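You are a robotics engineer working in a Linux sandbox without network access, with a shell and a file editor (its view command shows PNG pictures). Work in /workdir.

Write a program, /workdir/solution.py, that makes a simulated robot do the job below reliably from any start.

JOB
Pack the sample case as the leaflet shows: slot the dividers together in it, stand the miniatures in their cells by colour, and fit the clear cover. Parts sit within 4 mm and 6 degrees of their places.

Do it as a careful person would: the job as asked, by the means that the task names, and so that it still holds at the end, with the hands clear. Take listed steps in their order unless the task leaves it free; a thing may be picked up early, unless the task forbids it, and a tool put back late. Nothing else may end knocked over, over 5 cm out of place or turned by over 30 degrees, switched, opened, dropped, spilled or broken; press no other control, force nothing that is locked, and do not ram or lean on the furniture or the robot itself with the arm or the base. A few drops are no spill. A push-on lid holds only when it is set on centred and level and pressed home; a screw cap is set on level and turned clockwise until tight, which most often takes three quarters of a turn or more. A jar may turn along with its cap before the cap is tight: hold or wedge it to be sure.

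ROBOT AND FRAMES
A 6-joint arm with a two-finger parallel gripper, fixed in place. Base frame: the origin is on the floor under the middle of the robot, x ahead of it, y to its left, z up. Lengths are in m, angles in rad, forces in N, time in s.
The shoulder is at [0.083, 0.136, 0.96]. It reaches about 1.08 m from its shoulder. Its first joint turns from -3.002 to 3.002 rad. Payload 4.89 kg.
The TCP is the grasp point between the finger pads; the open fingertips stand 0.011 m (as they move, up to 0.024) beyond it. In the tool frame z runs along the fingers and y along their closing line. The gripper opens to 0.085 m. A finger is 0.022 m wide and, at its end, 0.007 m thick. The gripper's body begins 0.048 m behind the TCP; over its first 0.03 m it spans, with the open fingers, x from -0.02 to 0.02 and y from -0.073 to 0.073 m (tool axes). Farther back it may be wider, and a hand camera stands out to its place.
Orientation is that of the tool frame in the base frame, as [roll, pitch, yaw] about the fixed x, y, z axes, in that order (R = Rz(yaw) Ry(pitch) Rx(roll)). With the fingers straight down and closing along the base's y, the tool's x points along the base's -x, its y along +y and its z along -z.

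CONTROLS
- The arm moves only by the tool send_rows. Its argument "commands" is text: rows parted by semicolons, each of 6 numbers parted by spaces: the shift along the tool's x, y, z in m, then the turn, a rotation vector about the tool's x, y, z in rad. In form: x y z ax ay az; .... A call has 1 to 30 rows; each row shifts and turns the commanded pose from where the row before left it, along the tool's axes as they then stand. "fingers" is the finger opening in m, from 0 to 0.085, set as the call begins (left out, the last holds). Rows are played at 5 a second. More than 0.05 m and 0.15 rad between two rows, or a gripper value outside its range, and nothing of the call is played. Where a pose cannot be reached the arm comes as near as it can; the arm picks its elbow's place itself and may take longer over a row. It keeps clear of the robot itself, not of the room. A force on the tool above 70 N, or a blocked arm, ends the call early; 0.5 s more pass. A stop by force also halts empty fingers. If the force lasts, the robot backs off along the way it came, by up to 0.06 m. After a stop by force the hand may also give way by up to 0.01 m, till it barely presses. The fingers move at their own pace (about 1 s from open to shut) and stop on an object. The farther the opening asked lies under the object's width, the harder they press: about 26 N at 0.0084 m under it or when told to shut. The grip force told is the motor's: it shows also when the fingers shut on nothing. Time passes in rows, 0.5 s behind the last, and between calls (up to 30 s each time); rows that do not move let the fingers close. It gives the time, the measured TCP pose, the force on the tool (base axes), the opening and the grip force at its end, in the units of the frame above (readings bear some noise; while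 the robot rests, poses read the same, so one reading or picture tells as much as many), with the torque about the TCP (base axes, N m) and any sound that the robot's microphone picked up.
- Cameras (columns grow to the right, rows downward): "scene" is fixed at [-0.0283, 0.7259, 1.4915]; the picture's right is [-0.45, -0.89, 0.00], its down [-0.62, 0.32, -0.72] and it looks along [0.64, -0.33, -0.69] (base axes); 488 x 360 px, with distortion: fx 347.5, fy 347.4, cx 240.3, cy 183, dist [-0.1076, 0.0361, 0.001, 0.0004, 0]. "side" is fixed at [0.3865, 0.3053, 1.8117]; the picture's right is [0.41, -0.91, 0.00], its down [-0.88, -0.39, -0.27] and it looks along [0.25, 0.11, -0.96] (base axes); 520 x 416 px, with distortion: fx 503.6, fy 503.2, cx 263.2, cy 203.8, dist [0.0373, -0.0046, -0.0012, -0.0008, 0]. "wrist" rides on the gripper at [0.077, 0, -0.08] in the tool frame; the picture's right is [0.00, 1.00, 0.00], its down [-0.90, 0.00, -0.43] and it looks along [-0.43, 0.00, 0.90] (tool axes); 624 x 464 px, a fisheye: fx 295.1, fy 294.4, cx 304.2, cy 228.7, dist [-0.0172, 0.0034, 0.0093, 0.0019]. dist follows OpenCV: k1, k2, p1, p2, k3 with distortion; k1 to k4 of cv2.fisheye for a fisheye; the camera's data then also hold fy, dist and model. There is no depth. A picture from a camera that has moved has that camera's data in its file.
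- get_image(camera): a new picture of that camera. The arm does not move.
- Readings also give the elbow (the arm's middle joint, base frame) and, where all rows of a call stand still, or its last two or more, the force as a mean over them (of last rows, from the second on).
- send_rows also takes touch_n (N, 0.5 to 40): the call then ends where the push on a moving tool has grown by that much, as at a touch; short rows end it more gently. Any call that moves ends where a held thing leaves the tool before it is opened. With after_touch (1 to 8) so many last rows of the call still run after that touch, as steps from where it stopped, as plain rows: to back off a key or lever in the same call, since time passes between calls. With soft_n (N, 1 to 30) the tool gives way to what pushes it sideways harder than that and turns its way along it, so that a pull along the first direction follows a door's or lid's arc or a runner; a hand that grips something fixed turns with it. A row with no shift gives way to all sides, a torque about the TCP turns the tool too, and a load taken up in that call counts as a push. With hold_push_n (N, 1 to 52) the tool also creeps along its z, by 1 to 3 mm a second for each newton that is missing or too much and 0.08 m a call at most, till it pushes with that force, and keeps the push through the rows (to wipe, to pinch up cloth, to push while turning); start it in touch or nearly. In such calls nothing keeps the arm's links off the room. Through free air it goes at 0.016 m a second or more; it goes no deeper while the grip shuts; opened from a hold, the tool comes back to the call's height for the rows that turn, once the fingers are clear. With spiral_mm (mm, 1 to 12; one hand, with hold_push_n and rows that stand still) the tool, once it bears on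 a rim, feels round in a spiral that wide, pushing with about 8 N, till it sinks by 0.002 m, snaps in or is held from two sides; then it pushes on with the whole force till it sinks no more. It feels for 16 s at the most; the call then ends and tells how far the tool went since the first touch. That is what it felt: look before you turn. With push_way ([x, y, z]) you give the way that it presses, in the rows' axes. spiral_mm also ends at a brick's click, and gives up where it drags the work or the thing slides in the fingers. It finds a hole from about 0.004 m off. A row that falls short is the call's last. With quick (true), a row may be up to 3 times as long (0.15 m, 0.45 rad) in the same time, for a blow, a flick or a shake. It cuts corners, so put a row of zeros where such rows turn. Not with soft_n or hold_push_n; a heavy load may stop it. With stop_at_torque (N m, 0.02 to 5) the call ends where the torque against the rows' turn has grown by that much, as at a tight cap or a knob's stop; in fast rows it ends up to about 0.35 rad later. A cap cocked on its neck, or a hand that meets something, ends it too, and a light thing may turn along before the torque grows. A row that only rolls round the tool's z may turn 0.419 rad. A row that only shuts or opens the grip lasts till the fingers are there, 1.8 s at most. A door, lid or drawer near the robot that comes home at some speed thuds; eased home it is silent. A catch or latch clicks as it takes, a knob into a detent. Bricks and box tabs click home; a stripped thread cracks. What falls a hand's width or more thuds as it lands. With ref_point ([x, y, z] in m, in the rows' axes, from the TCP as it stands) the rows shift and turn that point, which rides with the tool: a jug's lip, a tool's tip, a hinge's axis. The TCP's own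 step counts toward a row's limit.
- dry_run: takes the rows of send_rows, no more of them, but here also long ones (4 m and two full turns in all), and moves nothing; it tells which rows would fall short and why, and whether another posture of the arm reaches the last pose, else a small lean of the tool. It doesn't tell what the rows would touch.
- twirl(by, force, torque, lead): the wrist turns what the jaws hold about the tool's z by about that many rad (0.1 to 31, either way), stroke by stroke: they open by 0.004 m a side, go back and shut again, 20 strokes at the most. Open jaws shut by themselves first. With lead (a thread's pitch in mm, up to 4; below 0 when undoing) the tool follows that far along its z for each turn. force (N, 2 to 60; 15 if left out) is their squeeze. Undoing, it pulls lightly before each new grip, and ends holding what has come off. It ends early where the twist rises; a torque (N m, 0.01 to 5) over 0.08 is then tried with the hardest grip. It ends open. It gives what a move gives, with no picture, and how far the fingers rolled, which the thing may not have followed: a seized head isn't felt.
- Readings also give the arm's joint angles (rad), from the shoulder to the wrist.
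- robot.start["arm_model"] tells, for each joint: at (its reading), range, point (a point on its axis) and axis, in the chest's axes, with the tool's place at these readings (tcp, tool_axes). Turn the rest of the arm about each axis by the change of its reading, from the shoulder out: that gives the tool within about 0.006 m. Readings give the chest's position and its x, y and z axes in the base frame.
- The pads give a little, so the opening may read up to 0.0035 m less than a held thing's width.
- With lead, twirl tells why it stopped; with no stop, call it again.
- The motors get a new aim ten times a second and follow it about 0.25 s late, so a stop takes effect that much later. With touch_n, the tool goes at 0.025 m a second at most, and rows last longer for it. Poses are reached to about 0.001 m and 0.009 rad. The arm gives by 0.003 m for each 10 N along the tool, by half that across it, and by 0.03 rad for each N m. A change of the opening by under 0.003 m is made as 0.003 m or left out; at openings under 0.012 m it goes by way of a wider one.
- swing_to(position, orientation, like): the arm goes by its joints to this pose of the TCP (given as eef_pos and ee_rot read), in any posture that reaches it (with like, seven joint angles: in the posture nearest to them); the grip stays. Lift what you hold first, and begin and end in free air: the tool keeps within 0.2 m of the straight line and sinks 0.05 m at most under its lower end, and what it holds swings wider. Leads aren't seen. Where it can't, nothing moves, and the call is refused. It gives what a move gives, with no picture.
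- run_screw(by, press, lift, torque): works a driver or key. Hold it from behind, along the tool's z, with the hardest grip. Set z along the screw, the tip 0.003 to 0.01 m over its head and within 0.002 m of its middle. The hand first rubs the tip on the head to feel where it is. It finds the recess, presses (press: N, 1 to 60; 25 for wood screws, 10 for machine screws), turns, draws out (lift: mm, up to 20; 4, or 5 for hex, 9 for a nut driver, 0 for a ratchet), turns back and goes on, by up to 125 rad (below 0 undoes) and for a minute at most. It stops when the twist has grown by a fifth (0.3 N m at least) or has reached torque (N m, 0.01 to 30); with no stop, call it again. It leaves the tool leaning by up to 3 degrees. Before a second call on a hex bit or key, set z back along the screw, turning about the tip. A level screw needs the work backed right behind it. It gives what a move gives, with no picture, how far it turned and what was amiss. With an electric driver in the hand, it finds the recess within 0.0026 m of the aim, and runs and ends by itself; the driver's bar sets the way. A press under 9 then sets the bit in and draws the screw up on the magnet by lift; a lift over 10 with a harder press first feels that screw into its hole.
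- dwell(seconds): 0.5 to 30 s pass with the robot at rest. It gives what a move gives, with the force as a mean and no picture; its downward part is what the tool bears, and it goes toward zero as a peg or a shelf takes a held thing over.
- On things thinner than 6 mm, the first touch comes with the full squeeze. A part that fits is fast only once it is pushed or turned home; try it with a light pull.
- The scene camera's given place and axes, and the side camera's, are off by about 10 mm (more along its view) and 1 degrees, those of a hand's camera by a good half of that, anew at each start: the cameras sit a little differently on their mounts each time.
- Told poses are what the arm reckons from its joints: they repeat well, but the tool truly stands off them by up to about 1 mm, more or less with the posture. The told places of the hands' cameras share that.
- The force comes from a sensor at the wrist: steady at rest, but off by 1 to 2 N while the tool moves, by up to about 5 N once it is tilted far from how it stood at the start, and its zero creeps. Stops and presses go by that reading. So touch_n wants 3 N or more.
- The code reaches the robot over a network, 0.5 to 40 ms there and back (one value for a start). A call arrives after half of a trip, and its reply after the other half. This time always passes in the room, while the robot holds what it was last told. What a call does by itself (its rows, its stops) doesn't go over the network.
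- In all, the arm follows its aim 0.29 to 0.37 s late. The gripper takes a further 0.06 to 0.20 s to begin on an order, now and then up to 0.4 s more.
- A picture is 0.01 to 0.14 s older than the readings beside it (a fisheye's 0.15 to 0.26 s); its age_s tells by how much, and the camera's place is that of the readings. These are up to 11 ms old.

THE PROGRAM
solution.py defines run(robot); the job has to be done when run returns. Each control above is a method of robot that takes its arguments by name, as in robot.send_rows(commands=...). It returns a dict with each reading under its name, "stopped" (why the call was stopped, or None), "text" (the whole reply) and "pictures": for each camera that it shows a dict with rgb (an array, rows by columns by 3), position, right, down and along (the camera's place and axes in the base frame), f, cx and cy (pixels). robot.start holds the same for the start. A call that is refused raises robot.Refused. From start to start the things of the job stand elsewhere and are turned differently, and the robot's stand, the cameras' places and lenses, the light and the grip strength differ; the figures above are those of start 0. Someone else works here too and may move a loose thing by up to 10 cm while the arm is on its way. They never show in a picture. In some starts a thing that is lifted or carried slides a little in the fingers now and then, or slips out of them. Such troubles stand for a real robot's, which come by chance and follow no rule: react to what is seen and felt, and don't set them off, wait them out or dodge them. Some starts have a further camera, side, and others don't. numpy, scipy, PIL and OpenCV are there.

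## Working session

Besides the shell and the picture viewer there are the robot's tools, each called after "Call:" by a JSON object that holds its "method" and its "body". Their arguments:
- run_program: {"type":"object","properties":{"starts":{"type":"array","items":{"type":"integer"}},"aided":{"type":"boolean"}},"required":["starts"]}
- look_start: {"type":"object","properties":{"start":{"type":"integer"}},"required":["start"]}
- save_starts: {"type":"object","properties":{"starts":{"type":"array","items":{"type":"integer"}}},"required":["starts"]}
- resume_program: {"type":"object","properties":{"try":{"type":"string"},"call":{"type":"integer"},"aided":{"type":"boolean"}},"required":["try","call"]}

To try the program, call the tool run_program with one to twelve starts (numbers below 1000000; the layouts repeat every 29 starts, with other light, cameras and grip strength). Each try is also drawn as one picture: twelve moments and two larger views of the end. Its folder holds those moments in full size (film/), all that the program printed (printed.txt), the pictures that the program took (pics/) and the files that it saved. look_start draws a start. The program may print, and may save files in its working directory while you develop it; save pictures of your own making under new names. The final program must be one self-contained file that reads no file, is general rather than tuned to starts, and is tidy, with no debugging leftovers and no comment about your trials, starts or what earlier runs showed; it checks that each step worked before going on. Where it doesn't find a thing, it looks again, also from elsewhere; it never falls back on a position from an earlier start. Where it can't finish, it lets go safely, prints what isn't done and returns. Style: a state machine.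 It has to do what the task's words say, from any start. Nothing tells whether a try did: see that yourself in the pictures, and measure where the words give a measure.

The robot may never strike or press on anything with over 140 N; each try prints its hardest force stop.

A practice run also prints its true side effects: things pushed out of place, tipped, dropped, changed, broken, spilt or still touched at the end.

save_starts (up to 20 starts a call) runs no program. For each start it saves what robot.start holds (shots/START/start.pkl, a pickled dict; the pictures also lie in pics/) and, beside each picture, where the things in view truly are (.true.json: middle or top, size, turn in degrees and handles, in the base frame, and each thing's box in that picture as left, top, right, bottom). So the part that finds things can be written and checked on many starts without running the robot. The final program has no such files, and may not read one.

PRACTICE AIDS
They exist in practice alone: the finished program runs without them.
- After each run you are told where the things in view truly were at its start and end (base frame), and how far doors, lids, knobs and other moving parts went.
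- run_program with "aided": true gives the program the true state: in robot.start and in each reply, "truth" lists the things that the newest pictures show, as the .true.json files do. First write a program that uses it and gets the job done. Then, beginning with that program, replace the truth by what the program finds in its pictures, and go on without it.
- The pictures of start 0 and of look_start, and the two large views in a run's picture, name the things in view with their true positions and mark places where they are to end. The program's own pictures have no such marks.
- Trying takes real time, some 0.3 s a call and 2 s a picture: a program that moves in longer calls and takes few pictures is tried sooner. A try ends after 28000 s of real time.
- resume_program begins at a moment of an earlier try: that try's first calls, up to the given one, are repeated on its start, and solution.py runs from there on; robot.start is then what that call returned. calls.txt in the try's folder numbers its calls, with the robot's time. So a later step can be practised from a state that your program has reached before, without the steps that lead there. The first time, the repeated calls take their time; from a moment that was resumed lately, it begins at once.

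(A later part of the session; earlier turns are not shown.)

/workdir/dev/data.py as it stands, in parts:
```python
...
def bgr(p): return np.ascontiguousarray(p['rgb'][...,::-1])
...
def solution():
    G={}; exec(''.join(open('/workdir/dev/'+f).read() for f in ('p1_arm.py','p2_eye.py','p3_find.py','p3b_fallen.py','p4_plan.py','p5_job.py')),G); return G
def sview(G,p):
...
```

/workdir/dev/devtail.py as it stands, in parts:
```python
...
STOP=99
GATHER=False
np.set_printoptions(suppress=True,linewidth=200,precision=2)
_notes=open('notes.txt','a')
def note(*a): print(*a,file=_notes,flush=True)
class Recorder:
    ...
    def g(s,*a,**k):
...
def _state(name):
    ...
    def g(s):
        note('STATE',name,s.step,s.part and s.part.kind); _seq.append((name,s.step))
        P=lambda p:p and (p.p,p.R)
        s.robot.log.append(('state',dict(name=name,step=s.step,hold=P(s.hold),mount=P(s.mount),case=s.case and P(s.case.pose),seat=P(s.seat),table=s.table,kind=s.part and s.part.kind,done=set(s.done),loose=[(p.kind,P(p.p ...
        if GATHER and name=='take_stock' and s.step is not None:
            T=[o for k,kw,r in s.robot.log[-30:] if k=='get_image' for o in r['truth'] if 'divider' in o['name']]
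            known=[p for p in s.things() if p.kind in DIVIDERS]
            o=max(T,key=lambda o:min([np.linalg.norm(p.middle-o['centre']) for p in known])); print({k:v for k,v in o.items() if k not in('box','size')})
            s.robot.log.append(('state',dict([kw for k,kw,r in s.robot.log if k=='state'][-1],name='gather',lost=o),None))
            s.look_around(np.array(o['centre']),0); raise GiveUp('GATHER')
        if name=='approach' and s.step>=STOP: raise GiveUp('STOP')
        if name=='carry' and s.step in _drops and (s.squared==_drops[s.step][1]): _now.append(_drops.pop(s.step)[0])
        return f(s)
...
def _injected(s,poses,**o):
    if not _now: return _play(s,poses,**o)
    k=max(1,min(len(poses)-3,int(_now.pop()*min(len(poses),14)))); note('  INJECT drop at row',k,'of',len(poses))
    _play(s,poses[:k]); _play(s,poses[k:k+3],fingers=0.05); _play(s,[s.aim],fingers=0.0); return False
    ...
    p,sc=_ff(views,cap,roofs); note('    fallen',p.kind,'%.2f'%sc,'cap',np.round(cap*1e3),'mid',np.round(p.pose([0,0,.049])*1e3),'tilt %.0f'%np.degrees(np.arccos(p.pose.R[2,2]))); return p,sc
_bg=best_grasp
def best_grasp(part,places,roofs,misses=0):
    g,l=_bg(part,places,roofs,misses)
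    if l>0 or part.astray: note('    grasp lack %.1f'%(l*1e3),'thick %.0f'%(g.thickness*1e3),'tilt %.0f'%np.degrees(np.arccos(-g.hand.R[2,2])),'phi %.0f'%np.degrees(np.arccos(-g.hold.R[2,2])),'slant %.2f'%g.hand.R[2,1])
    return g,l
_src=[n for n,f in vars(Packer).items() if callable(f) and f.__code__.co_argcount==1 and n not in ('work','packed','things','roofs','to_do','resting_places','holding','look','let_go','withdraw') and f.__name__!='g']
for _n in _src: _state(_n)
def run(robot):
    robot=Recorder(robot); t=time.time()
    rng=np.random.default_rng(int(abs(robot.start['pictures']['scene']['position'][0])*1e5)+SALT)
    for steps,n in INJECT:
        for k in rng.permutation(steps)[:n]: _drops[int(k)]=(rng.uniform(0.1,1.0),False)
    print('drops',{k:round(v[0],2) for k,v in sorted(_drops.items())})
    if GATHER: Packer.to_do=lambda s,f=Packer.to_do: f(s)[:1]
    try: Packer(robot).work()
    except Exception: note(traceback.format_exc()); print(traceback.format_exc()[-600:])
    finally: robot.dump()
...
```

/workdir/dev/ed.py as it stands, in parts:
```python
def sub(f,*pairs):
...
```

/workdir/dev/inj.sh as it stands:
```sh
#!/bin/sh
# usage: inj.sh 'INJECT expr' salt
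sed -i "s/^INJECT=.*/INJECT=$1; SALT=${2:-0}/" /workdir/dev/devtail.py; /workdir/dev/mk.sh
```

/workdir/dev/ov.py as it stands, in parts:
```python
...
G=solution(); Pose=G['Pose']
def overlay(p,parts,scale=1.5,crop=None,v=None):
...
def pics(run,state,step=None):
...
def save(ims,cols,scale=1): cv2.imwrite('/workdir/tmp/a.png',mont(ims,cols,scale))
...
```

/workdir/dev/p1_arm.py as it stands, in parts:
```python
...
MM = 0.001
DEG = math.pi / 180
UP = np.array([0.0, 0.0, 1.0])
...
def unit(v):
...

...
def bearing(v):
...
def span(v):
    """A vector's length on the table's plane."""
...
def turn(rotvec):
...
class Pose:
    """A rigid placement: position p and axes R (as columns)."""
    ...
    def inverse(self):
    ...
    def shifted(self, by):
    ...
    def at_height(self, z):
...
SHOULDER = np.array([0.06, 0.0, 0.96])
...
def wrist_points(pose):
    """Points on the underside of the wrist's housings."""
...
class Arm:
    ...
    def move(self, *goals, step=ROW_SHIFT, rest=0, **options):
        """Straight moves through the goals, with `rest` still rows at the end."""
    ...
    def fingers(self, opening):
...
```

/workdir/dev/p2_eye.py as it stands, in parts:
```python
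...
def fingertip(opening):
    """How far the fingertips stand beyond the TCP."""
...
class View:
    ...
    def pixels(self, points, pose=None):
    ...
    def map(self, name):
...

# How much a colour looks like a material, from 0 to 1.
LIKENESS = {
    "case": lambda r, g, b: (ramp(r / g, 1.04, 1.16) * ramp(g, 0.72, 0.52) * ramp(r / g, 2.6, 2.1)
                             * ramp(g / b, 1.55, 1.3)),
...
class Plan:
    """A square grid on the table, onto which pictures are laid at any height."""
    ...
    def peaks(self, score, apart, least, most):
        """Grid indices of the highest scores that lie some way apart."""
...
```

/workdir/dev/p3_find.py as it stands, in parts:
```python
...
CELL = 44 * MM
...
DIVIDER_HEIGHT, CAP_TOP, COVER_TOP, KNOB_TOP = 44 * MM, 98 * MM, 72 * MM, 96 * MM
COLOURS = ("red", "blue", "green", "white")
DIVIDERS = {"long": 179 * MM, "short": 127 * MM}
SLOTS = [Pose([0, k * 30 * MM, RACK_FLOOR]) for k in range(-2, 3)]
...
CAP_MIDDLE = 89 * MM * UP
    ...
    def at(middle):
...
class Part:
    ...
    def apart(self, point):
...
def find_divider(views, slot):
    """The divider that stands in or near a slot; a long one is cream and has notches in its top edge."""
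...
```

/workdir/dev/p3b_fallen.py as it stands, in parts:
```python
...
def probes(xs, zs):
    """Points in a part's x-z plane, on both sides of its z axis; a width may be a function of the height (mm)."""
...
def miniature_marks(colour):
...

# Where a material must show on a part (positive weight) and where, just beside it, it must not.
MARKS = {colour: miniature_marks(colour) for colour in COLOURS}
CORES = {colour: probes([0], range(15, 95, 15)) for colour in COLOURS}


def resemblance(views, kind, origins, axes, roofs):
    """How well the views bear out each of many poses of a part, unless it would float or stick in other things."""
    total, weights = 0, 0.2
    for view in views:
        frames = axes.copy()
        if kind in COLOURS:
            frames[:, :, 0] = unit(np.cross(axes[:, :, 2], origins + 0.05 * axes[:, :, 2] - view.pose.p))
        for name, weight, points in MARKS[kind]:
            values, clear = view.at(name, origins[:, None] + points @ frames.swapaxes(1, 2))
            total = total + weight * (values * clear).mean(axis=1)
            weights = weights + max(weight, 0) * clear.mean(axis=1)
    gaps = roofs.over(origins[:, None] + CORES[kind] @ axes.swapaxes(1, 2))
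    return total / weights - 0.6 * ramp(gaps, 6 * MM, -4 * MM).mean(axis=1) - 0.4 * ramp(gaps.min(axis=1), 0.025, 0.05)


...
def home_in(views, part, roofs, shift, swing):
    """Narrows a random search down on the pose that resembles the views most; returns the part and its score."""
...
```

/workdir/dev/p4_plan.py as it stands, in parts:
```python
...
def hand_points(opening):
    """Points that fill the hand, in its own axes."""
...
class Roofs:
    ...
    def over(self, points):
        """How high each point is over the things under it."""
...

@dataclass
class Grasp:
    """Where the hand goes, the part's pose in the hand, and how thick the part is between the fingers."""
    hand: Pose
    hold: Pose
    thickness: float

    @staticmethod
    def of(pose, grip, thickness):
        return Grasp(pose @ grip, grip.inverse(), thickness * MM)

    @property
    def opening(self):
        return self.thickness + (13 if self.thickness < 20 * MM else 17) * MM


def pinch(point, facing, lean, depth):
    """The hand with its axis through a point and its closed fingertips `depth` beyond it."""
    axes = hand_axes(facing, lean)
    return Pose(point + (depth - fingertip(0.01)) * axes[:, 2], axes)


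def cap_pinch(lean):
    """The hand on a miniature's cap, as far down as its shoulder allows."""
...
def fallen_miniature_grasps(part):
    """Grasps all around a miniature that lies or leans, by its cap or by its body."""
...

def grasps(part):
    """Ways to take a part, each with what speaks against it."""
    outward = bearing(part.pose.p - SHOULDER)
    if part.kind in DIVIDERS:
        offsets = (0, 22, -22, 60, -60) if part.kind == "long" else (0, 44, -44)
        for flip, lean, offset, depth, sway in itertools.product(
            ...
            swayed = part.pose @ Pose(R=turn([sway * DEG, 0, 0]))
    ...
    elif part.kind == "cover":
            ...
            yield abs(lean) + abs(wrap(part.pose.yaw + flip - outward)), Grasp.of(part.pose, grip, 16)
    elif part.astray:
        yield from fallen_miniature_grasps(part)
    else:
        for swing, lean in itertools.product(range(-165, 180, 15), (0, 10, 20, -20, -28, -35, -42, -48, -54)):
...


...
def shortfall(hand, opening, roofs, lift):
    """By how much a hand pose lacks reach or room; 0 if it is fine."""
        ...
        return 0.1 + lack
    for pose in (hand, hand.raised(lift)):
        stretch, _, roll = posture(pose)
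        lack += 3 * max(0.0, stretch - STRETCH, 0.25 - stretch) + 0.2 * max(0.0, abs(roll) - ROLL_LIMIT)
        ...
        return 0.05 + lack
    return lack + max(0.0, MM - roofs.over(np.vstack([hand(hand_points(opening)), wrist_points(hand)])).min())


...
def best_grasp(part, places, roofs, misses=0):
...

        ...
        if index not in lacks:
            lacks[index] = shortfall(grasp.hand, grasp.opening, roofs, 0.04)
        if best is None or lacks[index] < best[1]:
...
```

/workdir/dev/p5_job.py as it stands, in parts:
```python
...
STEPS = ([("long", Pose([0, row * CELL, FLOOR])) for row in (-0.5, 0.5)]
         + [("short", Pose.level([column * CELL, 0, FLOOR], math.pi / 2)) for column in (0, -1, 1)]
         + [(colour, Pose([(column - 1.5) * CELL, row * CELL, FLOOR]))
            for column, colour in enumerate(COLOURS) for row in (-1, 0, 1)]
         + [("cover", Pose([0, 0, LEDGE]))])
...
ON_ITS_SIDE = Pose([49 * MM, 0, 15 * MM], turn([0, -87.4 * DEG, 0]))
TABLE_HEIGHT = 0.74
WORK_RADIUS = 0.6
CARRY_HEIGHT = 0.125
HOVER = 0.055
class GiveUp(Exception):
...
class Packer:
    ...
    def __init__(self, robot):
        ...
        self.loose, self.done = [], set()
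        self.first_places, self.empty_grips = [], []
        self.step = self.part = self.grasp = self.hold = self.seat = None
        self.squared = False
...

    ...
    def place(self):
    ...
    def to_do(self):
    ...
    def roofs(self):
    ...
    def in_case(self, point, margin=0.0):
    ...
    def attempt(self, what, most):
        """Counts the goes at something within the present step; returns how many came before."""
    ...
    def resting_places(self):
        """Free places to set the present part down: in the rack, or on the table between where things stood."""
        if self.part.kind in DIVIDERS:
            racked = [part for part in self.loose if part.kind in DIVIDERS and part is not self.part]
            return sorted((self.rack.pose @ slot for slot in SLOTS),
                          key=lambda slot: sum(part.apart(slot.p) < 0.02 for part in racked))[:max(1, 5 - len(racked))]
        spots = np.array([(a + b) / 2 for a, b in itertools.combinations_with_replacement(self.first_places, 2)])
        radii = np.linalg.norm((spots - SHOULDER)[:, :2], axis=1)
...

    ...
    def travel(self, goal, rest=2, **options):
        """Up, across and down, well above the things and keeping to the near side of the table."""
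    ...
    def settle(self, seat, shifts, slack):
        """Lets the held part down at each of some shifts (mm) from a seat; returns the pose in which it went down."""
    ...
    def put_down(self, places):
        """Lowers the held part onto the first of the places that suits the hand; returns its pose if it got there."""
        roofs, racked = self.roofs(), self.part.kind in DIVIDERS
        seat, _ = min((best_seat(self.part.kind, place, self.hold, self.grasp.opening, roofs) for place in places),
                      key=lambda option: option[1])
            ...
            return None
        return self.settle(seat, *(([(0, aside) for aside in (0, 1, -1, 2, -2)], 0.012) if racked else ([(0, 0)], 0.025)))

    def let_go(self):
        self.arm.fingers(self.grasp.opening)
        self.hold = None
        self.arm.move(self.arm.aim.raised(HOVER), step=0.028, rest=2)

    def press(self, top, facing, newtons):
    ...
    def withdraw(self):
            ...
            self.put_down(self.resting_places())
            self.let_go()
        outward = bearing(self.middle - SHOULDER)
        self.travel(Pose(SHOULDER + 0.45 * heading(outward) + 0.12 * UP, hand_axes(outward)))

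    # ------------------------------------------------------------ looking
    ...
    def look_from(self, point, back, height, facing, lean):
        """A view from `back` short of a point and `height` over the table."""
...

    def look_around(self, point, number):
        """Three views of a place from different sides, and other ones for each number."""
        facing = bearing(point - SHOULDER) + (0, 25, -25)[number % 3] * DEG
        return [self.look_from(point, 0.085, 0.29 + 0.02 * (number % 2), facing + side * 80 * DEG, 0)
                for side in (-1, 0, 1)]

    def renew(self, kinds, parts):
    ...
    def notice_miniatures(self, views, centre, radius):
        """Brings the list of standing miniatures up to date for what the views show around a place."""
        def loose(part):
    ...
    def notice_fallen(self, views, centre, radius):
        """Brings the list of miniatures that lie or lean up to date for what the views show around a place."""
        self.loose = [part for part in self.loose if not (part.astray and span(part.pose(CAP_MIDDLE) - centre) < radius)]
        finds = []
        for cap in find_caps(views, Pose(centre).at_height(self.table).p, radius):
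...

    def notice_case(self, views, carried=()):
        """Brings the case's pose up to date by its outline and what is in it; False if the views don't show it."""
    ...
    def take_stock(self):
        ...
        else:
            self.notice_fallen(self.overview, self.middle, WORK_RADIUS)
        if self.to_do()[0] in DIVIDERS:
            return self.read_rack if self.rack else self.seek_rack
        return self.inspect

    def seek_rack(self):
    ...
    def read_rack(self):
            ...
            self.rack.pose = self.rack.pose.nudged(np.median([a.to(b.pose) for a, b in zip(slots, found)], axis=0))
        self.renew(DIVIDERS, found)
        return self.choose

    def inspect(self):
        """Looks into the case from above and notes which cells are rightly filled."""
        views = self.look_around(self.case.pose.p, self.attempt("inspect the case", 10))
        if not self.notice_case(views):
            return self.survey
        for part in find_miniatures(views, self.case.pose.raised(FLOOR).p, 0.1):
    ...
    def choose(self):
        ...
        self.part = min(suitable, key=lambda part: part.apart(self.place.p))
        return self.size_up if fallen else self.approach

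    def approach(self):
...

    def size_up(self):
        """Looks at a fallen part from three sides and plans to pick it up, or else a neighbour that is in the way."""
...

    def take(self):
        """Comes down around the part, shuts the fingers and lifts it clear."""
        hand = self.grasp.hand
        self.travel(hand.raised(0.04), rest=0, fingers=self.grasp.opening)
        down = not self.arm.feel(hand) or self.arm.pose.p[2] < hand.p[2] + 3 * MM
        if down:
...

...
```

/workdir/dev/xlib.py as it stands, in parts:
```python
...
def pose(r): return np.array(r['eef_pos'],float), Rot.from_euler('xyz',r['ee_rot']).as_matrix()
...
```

View /workdir/tmp/a.png

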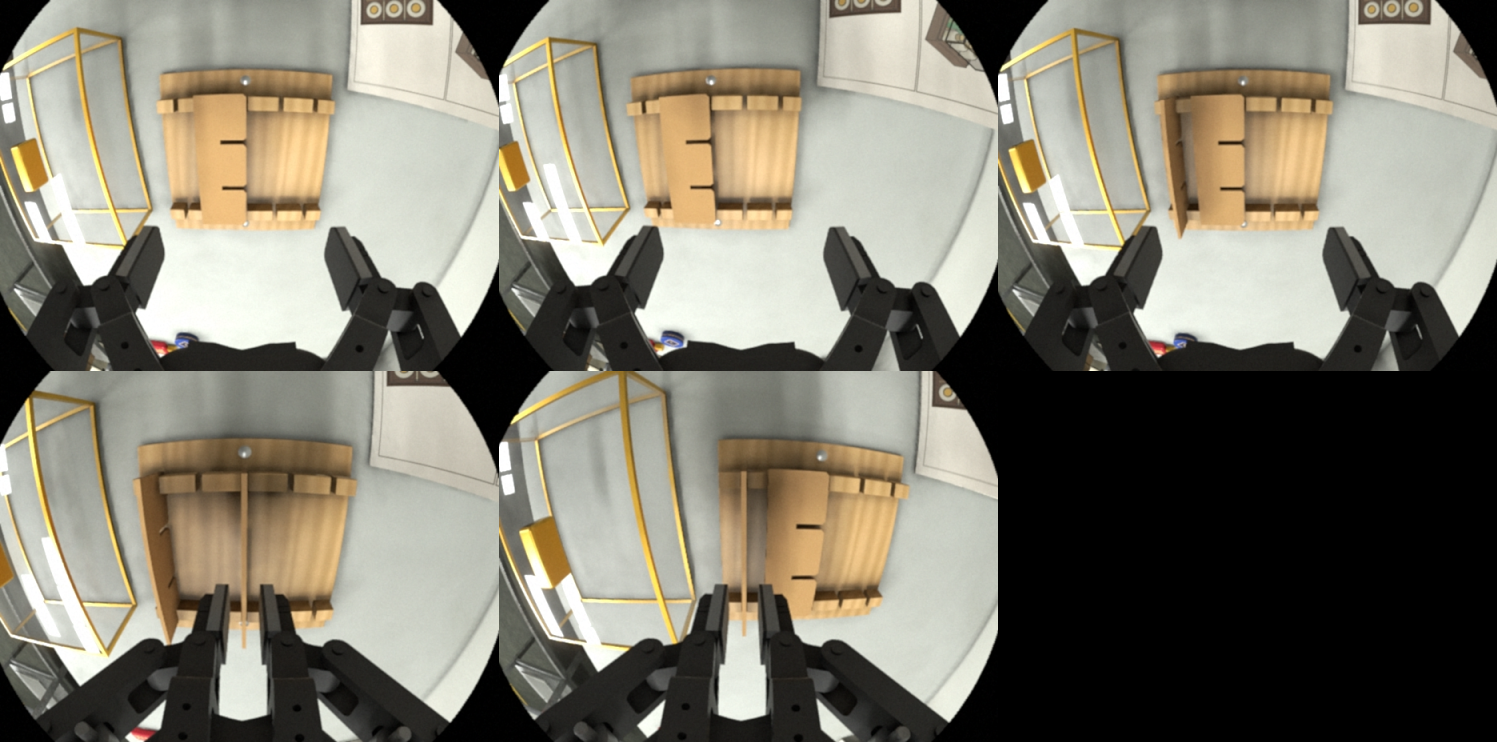

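```bash
cd /workdir/dev; cat > t43.py <<'E'
from ov import *
ramp=G['ramp']
def slit(r,g,b):
    w=np.log(np.maximum(1.5*r-0.5*b,0.03)); return ramp(cv2.morphologyEx(w,cv2.MORPH_BLACKHAT,cv2.getStructuringElement(cv2.MORPH_ELLIPSE,(9,9))),0.05,0.5)
def rim(r,g,b):
    L=cv2.GaussianBlur(np.log(np.dstack([r,g,b])),(0,0),0.8); gy,gx=np.gradient(L,axis=(0,1)); return ramp(np.sqrt((gx**2+gy**2).mean(axis=2)),0.008,0.05)
ims=[]
for run,state,k in (('020_start57','read_rack',0),('019_start1','gather',0),('019_start3','gather',2),('019_start10','gather',1),('019_start9','gather',0)):
    p=pics(run,state)[1 if state=='read_rack' else k]; v=sview(G,p); c=v.pixels(np.array(p['state']['lost']['centre'] if state=='gather' else [0.834,0.338,0.763]))
    x0=int(np.clip(c[0]-150,0,624-300)); y0=int(np.clip(c[1]-110,0,464-220)); ch=cv2.split(cv2.GaussianBlur(v.rgb,(0,0),0.8)+0.03)
    for m in (bgr(p),slit(*ch),rim(*ch),np.dstack([0*ch[0],v.map('cream'),v.map('tan')])):
        if m.dtype!=np.uint8: m=(m*255).astype(np.uint8); m=m if m.ndim==3 else np.dstack([m]*3)
        ims.append(np.ascontiguousarray(m[y0:y0+220,x0:x0+300]))
save(ims,4,1.2)
E
python3 t43.py
```

```text
(no output)
```

View /workdir/tmp/a.png

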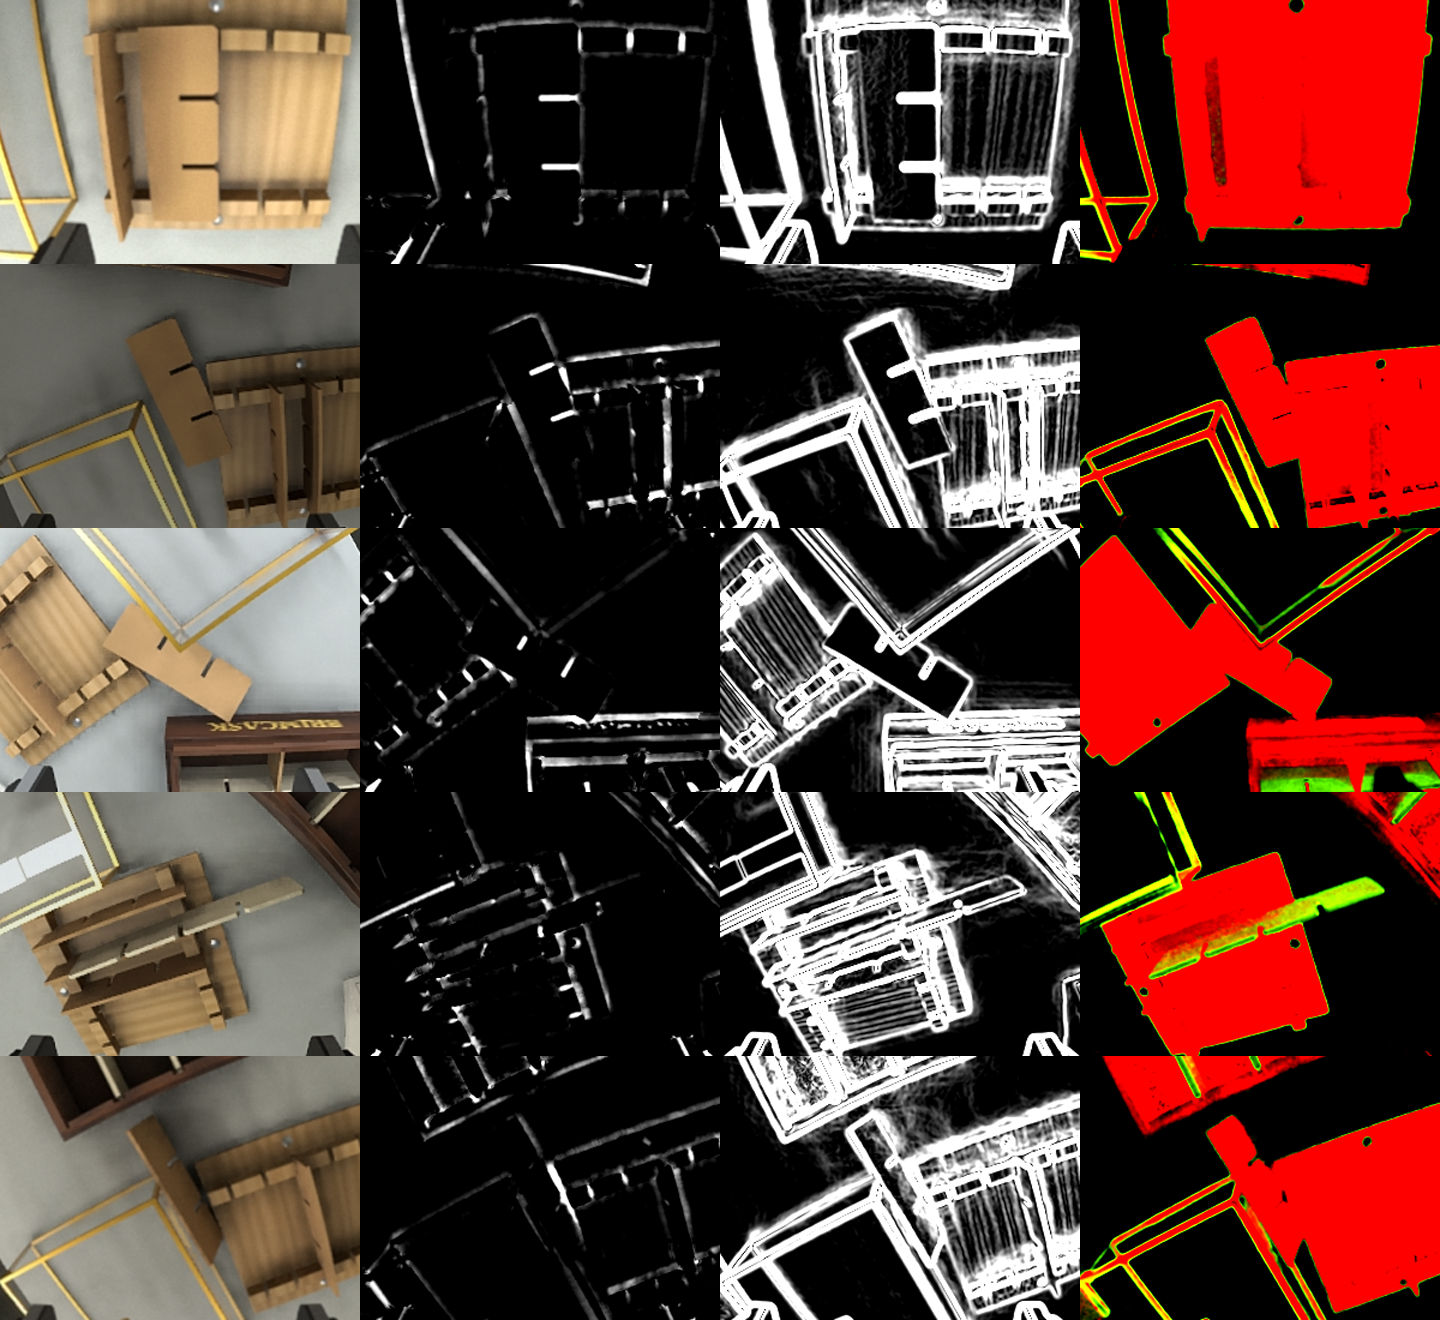

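```bash
cd /workdir/dev; cp p2_eye.py /workdir/tmp/p2_v020.py; cp p3b_fallen.py /workdir/tmp/p3b_v020.py; cp p4_plan.py /workdir/tmp/p4_v020.py; cp p5_job.py /workdir/tmp/p5_v020.py; cp p3_find.py /workdir/tmp/p3_v020.py; cat ed.py; python3 - <<'E'
from ed import *
sub('p2_eye.py','''# How much a colour looks like a material, from 0 to 1.
LIKENESS = {
''','''
def slits(r, g, b):
    warmth = np.log(np.maximum(1.5 * r - 0.5 * b, 0.03))
    return ramp(cv2.morphologyEx(warmth, cv2.MORPH_BLACKHAT, cv2.getStructuringElement(cv2.MORPH_ELLIPSE, (9, 9))),
                0.05, 0.5)


def rims(*channels):
    slopes = np.gradient(cv2.GaussianBlur(np.log(np.dstack(channels)), (0, 0), 0.7), axis=(0, 1))
    return np.tanh(np.sqrt(np.square(slopes).mean(axis=(0, 3))) / 0.03)


# How much a spot looks like a material, a narrow dark slit or an edge, from 0 to 1.
LIKENESS = {
    "slit": slits,
    "rim": rims,
''')
sub('p3b_fallen.py','''# Where a material must show on a part (positive weight) and where, just beside it, it must not.
MARKS = {colour: miniature_marks(colour) for colour in COLOURS}
CORES = {colour: probes([0], range(15, 95, 15)) for colour in COLOURS}
''','''def divider_marks(kind):
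    half, (x, _, z) = DIVIDERS[kind] / 2 / MM, NOTCHES[kind] / MM
    notches = (0, 44) if kind == "long" else (22,)
    between = [at for at in np.arange(half - 6, 0, -10.5) if min(abs(at - notch) for notch in notches) > 5]
    face = np.vstack([probes(between, (6, 22, 38)), probes(notches, (z * -1 + 44,))])
    rim = np.vstack([probes(between, (0, 44)), probes([half], (6, 17, 27, 38))])
    return [(name, weight, points + [0, 1.5 * MM, 0]) for name, weight, points in (
        ("cream" if kind == "long" else "tan", 0.4, face), ("rim", -0.6, face), ("rim", 0.3, rim),
        ("slit", 0.3, probes(notches, z + np.array([-8, -3, 3, 8]))))]


# The middle between two neighbouring notches.
NOTCHES = {"long": np.array([22, 0, 33]) * MM, "short": np.array([0, 0, 11]) * MM}

# Where something must show on a part (positive weight) and where it must not.
MARKS = {**{colour: miniature_marks(colour) for colour in COLOURS}, **{kind: divider_marks(kind) for kind in DIVIDERS}}
CORES = {**{colour: probes([0], range(15, 95, 15)) for colour in COLOURS},
         **{kind: probes([0, length / 5 / MM, length / 2.5 / MM], (2, 42)) for kind, length in DIVIDERS.items()}}
''','''        frames = axes.copy()
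        if kind in COLOURS:
            frames[:, :, 0] = unit(np.cross(axes[:, :, 2], origins + 0.05 * axes[:, :, 2] - view.pose.p))
        for name, weight, points in MARKS[kind]:
            values, clear = view.at(name, origins[:, None] + points @ frames.swapaxes(1, 2))
            total = total + weight * (values * clear).mean(axis=1)
            weights = weights + max(weight, 0) * clear.mean(axis=1)
    gaps = roofs.over(origins[:, None] + CORES[kind] @ axes.swapaxes(1, 2))
''','''        frames, sight = axes.copy(), unit(view.pose.p - origins - axes @ CORES[kind].mean(axis=0))
        if kind in COLOURS:
            frames[:, :, 0], share = unit(np.cross(axes[:, :, 2], sight)), 1.0
        else:
            facing = (axes[:, :, 1] * sight).sum(axis=1)
            frames[:, :, 1] *= np.sign(facing)[:, None]
            share = ramp(np.abs(facing), 0.1, 0.5)
        for name, weight, points in MARKS[kind]:
            values, clear = view.at(name, origins[:, None] + points @ frames.swapaxes(1, 2))
            total = total + share * weight * (values * clear).mean(axis=1)
            weights = weights + share * max(weight, 0) * clear.mean(axis=1)
    gaps = roofs.over(origins[:, None] + CORES[kind] @ axes.swapaxes(1, 2)) + 0.015 * (kind in DIVIDERS)
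''')
open('p3b_fallen.py','a').write('''

def notch_pairs(view, centre, radius, chance):
    """Random pairs of points, a cell apart, that lie on a view's rays to dark slits."""
    plan = Plan(centre, radius, 1.5 * MM, 0.01)
    points = plan.points(0.03)
    slit = np.prod(view.at("slit", points), axis=0)
    score = cv2.GaussianBlur(slit, (0, 0), 2.5) - cv2.GaussianBlur(slit, (0, 0), 6)
    rays = np.array([points[index] - view.pose.p for index in plan.peaks(score, 0.014, 0.03, 50)] + [-UP])
    heights = centre[2] + chance.uniform(0, 0.09, (300000, 1)) + chance.normal(0, 4 * MM, (300000, 2))
    rays = rays[chance.integers(len(rays), size=heights.shape)]
    pairs = view.pose.p + rays * ((heights - view.pose.p[2]) / rays[:, :, 2])[:, :, None]
    return pairs[np.abs(np.linalg.norm(pairs[:, 1] - pairs[:, 0], axis=1) - CELL) < 1.5 * MM]


def find_fallen_dividers(views, kind, centre, radius, roofs):
    """Dividers in any pose, told by their notches, each with its score."""
    chance, guesses = np.random.default_rng(0), []
    for view in views:
        pairs = notch_pairs(view, centre, radius, chance)
        along, roll = unit(pairs[:, 1] - pairs[:, 0]), chance.uniform(-2.2, 2.2, (len(pairs), 1))
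        level = unit(np.cross(UP, along))
        normal = level * np.cos(roll) + np.cross(along, level) * np.sin(roll)
        axes = np.dstack([along, normal, np.cross(along, normal)])
        origins = pairs.mean(axis=1) - axes @ NOTCHES[kind]
        scores = resemblance(views, kind, origins, axes, roofs)
        guesses += [Part(kind, Pose(origins[k], axes[k])) for k in np.argsort(-scores)[:3]]
    return [home_in(views, guess, roofs, 4 * MM, 0.12) for guess in guesses]
''')
E
cat > t44.py <<'E'
from ov import *
import sys,time
Part=G['Part']
def scene(st):
    P=lambda p:Pose(*p); case=P(st['case'])
    return [Part('case',case),Part('rack',P(st['rack']))]+[Part(G['STEPS'][k][0],case@G['STEPS'][k][1]) for k in st['done']]+[Part(k,P(p),a) for k,p,a in st['loose']]
ims=[]
for s in sys.argv[1:]:
    ps=pics(s if '_' in s else '019_start'+s,'gather'); st=ps[0]['state']; o=st['lost']; kind=o['name'].split()[0]
    views=[sview(G,p) for p in ps]; things=scene(st); roofs=G['Roofs'](things,st['table']); t=time.time()
    c=np.array([*o['centre'][:2],st['table']])+[0.03,0.02,0]
    r=sorted(G['find_fallen_dividers'](views,kind,c,0.15,roofs),key=lambda x:-x[1])
    print(s,kind,'true yaw',o['yaw'],'tilt',o['tilt'],'%.1fs'%(time.time()-t))
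    last=[]
    for p,sc in r:
        if any(np.linalg.norm(p.middle-q)<0.008 for q in last): continue
        last.append(p.middle)
        print('   %.2f'%sc,np.round((p.middle-o['centre'])*1e3,1),'yaw %.0f'%G['wrap'](np.degrees(p.pose.yaw)-o['yaw'],180),'tilt %.0f'%np.degrees(np.arccos(p.pose.R[2,2])))
        if len(last)>2: break
    for p,v in list(zip(ps,views))[:3]:
        c=v.pixels(np.array(o['centre'])); x0=int(np.clip(c[0]-130,0,624-260)); y0=int(np.clip(c[1]-110,0,464-220))
        ims.append(overlay(p,[(r[0][0].pose,G['SOLIDS'][kind])],1,(x0,y0,x0+260,y0+220),v))
save(ims,6)
E
python3 t44.py 0 1 2 3 4 5 6 8 9 10 11
```

```text
def sub(f,*pairs):
    s=open('/workdir/dev/'+f).read()
    for a,b in zip(pairs[::2],pairs[1::2]):
        assert s.count(a)==1,(s.count(a),a[:80]); s=s.replace(a,b)
    open('/workdir/dev/'+f,'w').write(s)
def between(f,a,b,new):
    s=open('/workdir/dev/'+f).read(); i=s.index(a); j=s.index(b,i+1) if b else len(s)
    open('/workdir/dev/'+f,'w').write(s[:i]+new+s[j:])
0 short true yaw -10.0 tilt 50 1.5s
   0.70 [-0.2  0.6  2.7] yaw -0 tilt 46
1 short true yaw -31.0 tilt 95 1.2s
   0.83 [-1.   0.4 -0.8] yaw 0 tilt 94
2 long true yaw -46.0 tilt 46 1.7s
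   0.60 [ 2.9  1.3 -1. ] yaw 0 tilt 36
   0.44 [-28.8  31.5  -6.2] yaw 1 tilt 41
   0.42 [ 0.9  0.7 15. ] yaw 2 tilt 127
3 short true yaw -23.0 tilt 67 1.7s
   0.79 [0.1 1.7 2.9] yaw 0 tilt 61
4 long true yaw 37.0 tilt 82 1.3s
   0.67 [-1.  -1.1  0.9] yaw -0 tilt 78
5 long true yaw 23.0 tilt 87 2.0s
   0.78 [-0.9  0.2 -0.8] yaw -0 tilt 89
6 short true yaw 6.0 tilt 90 1.7s
   0.89 [-1.1  0.1  0.8] yaw 0 tilt 90
8 short true yaw 20.0 tilt 14 1.9s
   0.47 [-0.1 -0.1  4.6] yaw 0 tilt 12
   0.36 [40.  14.6 12.2] yaw -1 tilt 15
   0.27 [ -5.2   0.7 -25. ] yaw 8 tilt 19
9 short true yaw -38.0 tilt 21 1.8s
   0.41 [116.1  13.2  18.8] yaw -6 tilt 3
   0.37 [121.6  19.4   3. ] yaw -8 tilt 116
   0.36 [78.3 43.1 17.8] yaw 67 tilt 14
10 long true yaw -42.0 tilt 0 2.1s
   0.26 [1.7 0.1 1.4] yaw -1 tilt 5
   0.16 [-31.4  29.8   3.7] yaw -1 tilt 3
   0.12 [  55.1 -118.3   40.1] yaw -82 tilt 49
11 short true yaw -51.0 tilt 16 1.8s
   0.35 [-0.2 -0.5  9. ] yaw 1 tilt 10
   0.35 [-4.7 -1.  19.8] yaw 2 tilt 12
   0.33 [ 28.9 -33.   11.1] yaw 1 tilt 12
```

```bash
cd /workdir/dev; python3 - <<'E'
from ed import *
between('p4_plan.py','@dataclass\nclass Grasp','def pinch(','''@dataclass
class Grasp:
    """Where the hand goes, the part's pose in the hand, its thickness there, and any extra opening on the way in."""
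    hand: Pose
    hold: Pose
    thickness: float
    extra: float

    @staticmethod
    def of(pose, grip, thickness, extra=0.0):
        return Grasp(pose @ grip, grip.inverse(), thickness * MM, extra)

    @property
    def opening(self):
        return self.thickness + (17 if 20 * MM < self.thickness < 40 * MM else 13) * MM


def backed_off(hand, by):
    """The hand drawn up as steeply as it can go without the fingers moving across their closing line."""
    return hand.shifted(by * unit(UP - hand.R[2, 1] * hand.R[:, 1]))


''')
sub('p4_plan.py','''def grasps(part):
    """Ways to take a part, each with what speaks against it."""
    outward = bearing(part.pose.p - SHOULDER)
    if part.kind in DIVIDERS:
''','''def fallen_divider_grasps(part):
    """Grasps by the faces, which may scoop the top edge up as they shut, and grasps from edge to edge."""
    upper_face, last = math.copysign(1, part.pose.R[2, 1]), DIVIDERS[part.kind] / 2 / MM - 6
    for flip, lean, offset in itertools.product((0, math.pi), (0, 15, -15, -30, -42), np.linspace(-last, last, 9)):
        cost = abs(lean) / 10 + abs(offset) / 30
        for scoop, depth in itertools.product((0, 11, 22, 33), (26, 18, 11)):
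            if depth - scoop / 3.3 > 7:
                raised = part.pose @ Pose(R=turn([-upper_face * scoop * DEG, 0, 0]))
                grip = pinch(np.array([offset, 0, 44 - depth]) * MM, flip, lean * DEG, 0.0)
                yield (cost + scoop / 10 + (26 - depth) / 8,
                       Grasp.of(raised, grip, 3, 2 * DIVIDER_HEIGHT * math.sin(scoop * DEG)))
        for sway, depth in itertools.product((0, 7, -7, 14, -14), (8, 6.5, 5.2, 4)):
            flat = Pose(np.array([offset, 0, 22]) * MM, turn([(sway - 90 * upper_face) * DEG, 0, 0]))
            grip = flat @ pinch(np.zeros(3), flip, lean * DEG, (depth + abs(sway) / 3 - abs(lean) / 12) * MM)
            yield cost + abs(sway) / 6 + (8 - depth), Grasp.of(part.pose, grip, 44)


def grasps(part):
    """Ways to take a part, each with what speaks against it."""
    outward = bearing(part.pose.p - SHOULDER)
    if part.astray:
        yield from fallen_divider_grasps(part) if part.kind in DIVIDERS else fallen_miniature_grasps(part)
    elif part.kind in DIVIDERS:
''','''    elif part.astray:
        yield from fallen_miniature_grasps(part)
''','','''    for pose in (hand, hand.raised(lift)):
''','''    poses = hand, backed_off(hand, lift)
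    for pose in poses:
''','''    return lack + max(0.0, MM - roofs.over(np.vstack([hand(hand_points(opening)), wrist_points(hand)])).min())
''','''    points = np.vstack([pose(hand_points(opening)) for pose in poses] + [wrist_points(hand)])
    return lack + max(0.0, MM - roofs.over(points).min())
''','shortfall(grasp.hand, grasp.opening, roofs, 0.04)','shortfall(grasp.hand, grasp.opening + grasp.extra, roofs, 0.04)')

sub('p5_job.py','''        self.first_places, self.empty_grips = [], []
''','''        self.first_places, self.empty_grips, self.lost_at = [], [], []
''','''        """Free places to set the present part down: in the rack, or on the table between where things stood."""
        if self.part.kind in DIVIDERS:
            racked = [part for part in self.loose if part.kind in DIVIDERS and part is not self.part]
            return sorted((self.rack.pose @ slot for slot in SLOTS),
                          key=lambda slot: sum(part.apart(slot.p) < 0.02 for part in racked))[:max(1, 5 - len(racked))]
        spots''','''        """Free places to set the present part down, the better ones first."""
        return self.free_slots() + self.ledges() if self.part.kind in DIVIDERS else self.free_spots()

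    def free_slots(self):
        """The empty slots of the rack, those with the most room first."""
        others = [part.middle for part in self.loose if part.kind in DIVIDERS and part is not self.part]

        def room(slot):
            return min([1.0] + [span(slot.p - middle) for middle in others])

        slots = sorted((self.rack.pose @ slot for slot in SLOTS), key=room, reverse=True)
        return slots[:max(1, 5 - len(others))]

    def ledges(self):
        """Places flat on the cover where a divider's top edge juts out towards the robot, to be scooped up."""
        ledges = [part.pose @ ledge for part in self.loose if part.kind == "cover" for ledge in LEDGES]
        return sorted(ledges, key=lambda ledge: ledge.R[:, 2] @ (ledge.p - SHOULDER))[:2]

    def free_spots(self):
        """Places on the table between where things stood."""
        spots''','''TABLE_HEIGHT = 0.74
''','''LEDGES = [Pose.level(78 * MM * UP, k * math.pi / 2) @ Pose([0, (28 - half) * MM, 0], turn([math.pi / 2, 0, 0]))
          for k, half in enumerate((75.5, 97.6) * 2)]
TABLE_HEIGHT = 0.74
''','''        roofs, racked = self.roofs(), self.part.kind in DIVIDERS
''','''        roofs = self.roofs()
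''','''        return self.settle(seat, *(([(0, aside) for aside in (0, 1, -1, 2, -2)], 0.012) if racked else ([(0, 0)], 0.025)))
''','''        if self.part.kind in DIVIDERS and seat.R[2, 2] > 0.9:
            return self.settle(seat, [(0, aside) for aside in (0, 1, -1, 2, -2, 3, -3)], 0.012)
        return self.settle(seat, [(0, 0)], 0.025)
''','''    def look_around(self, point, number):
        """Three views of a place from different sides, and other ones for each number."""
        facing = bearing(point - SHOULDER) + (0, 25, -25)[number % 3] * DEG
        return [self.look_from(point, 0.085, 0.29 + 0.02 * (number % 2), facing + side * 80 * DEG, 0)
                for side in (-1, 0, 1)]
''','''    def look_around(self, point, number, slanting=False):
        """Three views of a place from different sides, and other ones for each number."""
        facing = bearing(point - SHOULDER) + (0, 25, -25)[number % 3] * DEG
        back, height, swing, lean = (0.17, 0.25, -62, 12) if slanting else (0.085, 0.29, 80, 0)
        return [self.look_from(point, back, height + 0.02 * (number % 2), facing + side * swing * DEG, lean)
                for side in (-1, 0, 1)]
''','''        self.loose = [part for part in self.loose if not (part.astray and span(part.pose(CAP_MIDDLE) - centre) < radius)]
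''','''        self.loose = [part for part in self.loose if part.kind not in COLOURS or not part.astray
                      or span(part.pose(CAP_MIDDLE) - centre) > radius]
''','''        else:
            self.notice_fallen(self.overview, self.middle, WORK_RADIUS)
        if self.to_do()[0] in DIVIDERS:
            return self.read_rack if self.rack else self.seek_rack
''','''        if self.to_do()[0] in DIVIDERS:
            return self.read_rack if self.rack else self.seek_rack
        self.notice_fallen(self.overview, self.middle, WORK_RADIUS)
''','''        self.renew(DIVIDERS, found)
        return self.choose
''','''        self.renew(DIVIDERS, found)
        for kind in DIVIDERS:
            if self.step is not None and sum(part.kind == kind for part in self.loose) < self.to_do().count(kind):
                spots = self.lost_at + [self.rack.pose.p, self.case.pose.p]
                spot = spots[self.attempt("find a missing divider", 8) % len(spots)]
                self.loose.append(Part(kind, Pose(spot).at_height(self.table), True))
        return self.choose
''','''        return self.size_up if fallen else self.approach
''','''        if not fallen:
            return self.approach
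        return self.size_up_divider if self.part.kind in DIVIDERS else self.size_up_miniature
''')
between('p5_job.py','    def size_up(self):','    def take(self):','''    def size_up_miniature(self):
        """Looks at a fallen miniature from three sides."""
        middle = self.part.middle
        views = self.look_around(middle, self.attempt("pick up what has fallen", 16))
        if self.in_case(middle, 0.05):
            self.notice_case(views)
        self.notice_miniatures(views, middle, 0.15)
        self.notice_fallen(views, middle, 0.15)
        fallen = [part for part in self.loose if part.astray and part.apart(middle) < 0.14]
        self.part = min(fallen, key=lambda part: part.apart(middle), default=None)
        return self.plan_rescue if self.part else self.choose

    def size_up_divider(self):
        """Looks from six sides for a divider that is not in the rack; it may even have fallen into its place."""
        kind, middle = self.part.kind, Pose(self.part.middle).at_height(self.table).p
        number = self.attempt("pick up what has fallen", 16)
        views = self.look_around(middle, number) + self.look_around(middle, number, slanting=True)
        self.loose.remove(self.part)
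        if kind == STEPS[self.step][0] and self.in_case(middle, 0.05) and self.notice_case(views[:3]):
            if find_divider(views[:3], self.place):
                return self.press_divider
        self.part, score = find_fallen_divider(views, kind, middle, 0.15, self.roofs())
        if score < 0.4:
            return self.survey
        self.loose.append(self.part)
        self.lost_at = [self.part.middle]
        return self.plan_rescue if span(self.part.middle - middle) < 0.07 else self.size_up_divider

    def plan_rescue(self):
        """Plans to pick up the fallen part, or else a neighbour that is in the way."""
        fallen, family = self.part, DIVIDERS if self.part.kind in DIVIDERS else COLOURS
        near = [part for part in self.loose if part.kind in family and part.apart(fallen.middle) < 0.14]
        plans = []
        for self.part in sorted(near, key=lambda part: (not part.astray, span(part.middle - fallen.middle))):
            plans.append((*best_grasp(self.part, self.resting_places(), self.roofs(), self.tries[self.step, "grip"]),
                          self.part))
            if plans[-1][1] < 2 * MM:
                break
        self.grasp, lack, self.part = min(plans, key=lambda plan: plan[1])
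        if lack > 0.015:
            raise GiveUp("a fallen part is out of reach")
        self.part.astray = True
        return self.take

''')
sub('p5_job.py','''        hand = self.grasp.hand
        self.travel(hand.raised(0.04), rest=0, fingers=self.grasp.opening)
''','''        hand, opening = self.grasp.hand, self.grasp.opening + self.grasp.extra
        self.travel(backed_off(hand, 0.04), rest=0, fingers=opening)
''','''            self.let_go()
            self.attempt("grip", 10)
            return self.choose
''','''            self.arm.fingers(opening)
            self.arm.move(backed_off(hand, HOVER), step=0.028)
            misses = self.attempt("grip", 10)
            self.part.astray |= self.part.kind in DIVIDERS and misses % 3 == 1
            return self.choose
''','''        self.hold = None
        return self.survey
''','''        self.hold, self.lost_at = None, [self.arm.pose.p]
        return self.survey
''')
sub('p3b_fallen.py','''def find_fallen_dividers(views, kind, centre, radius, roofs):
    """Dividers in any pose, told by their notches, each with its score."""''','''def find_fallen_divider(views, kind, centre, radius, roofs):
    """A divider in any pose, told by its notches, and its score."""''','''    return [home_in(views, guess, roofs, 4 * MM, 0.12) for guess in guesses]
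''','''    finds = [home_in(views, guess, roofs, 4 * MM, 0.12) for guess in guesses]
    return home_in(views, max(finds, key=lambda find: find[1])[0], roofs, 3 * MM, 0.12)
''')
# dev
sub('devtail.py',"""_bg=best_grasp
""","""_fd=find_fallen_divider
def find_fallen_divider(views,kind,*a):
    p,sc=_fd(views,kind,*a); T=[o for o in (_R[0].log[-1][2] or {}).get('truth',[]) if kind in o['name']]
    o=min(T,key=lambda o:np.linalg.norm(p.middle-o['centre']),default=None)
    note('    fallen',kind,'%.2f'%sc,np.round(p.middle*1e3),'tilt %.0f'%np.degrees(np.arccos(p.pose.R[2,2])),*(('err',np.round((p.middle-o['centre'])*1e3,1),'true tilt',o.get('tilt',0)) if o else ())); return p,sc
_R=[]
_bg=best_grasp
""","'slant %.2f'%g.hand.R[2,1])","'slant %.2f'%g.hand.R[2,1],'extra %.0f'%(g.extra*1e3),'at',np.round(g.hold.inverse()([0,0,fingertip(g.thickness)])*1e3))",
"'resting_places',","'resting_places','free_slots','free_spots','ledges',","robot=Recorder(robot); t=time.time()","robot=Recorder(robot); t=time.time(); _R.append(robot)",
"min(len(poses),14))","min(len(poses),ROWS))","STOP=99\n","STOP=99\nROWS=7\n",
"        if name=='approach' and s.step>=STOP: raise GiveUp('STOP')\n","        if name=='approach' and (s.step>=STOP or (ONLY and not _drops and _first and _first[0] in s.done)): raise GiveUp('STOP')\n",
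"GATHER=False\n","GATHER=False\nONLY=True\n_first=[]\n",
"    print('drops',","    _first.extend(sorted(_drops)[-1:])\n    print('drops',")
E
./inj.sh '[(range(0,5),1)]' 2; grep -n "s.travel\|def g" devtail.py | head
```

```text
1807 ../solution.py
36:    def g(s,*a,**k):
46:    def g(s):
```

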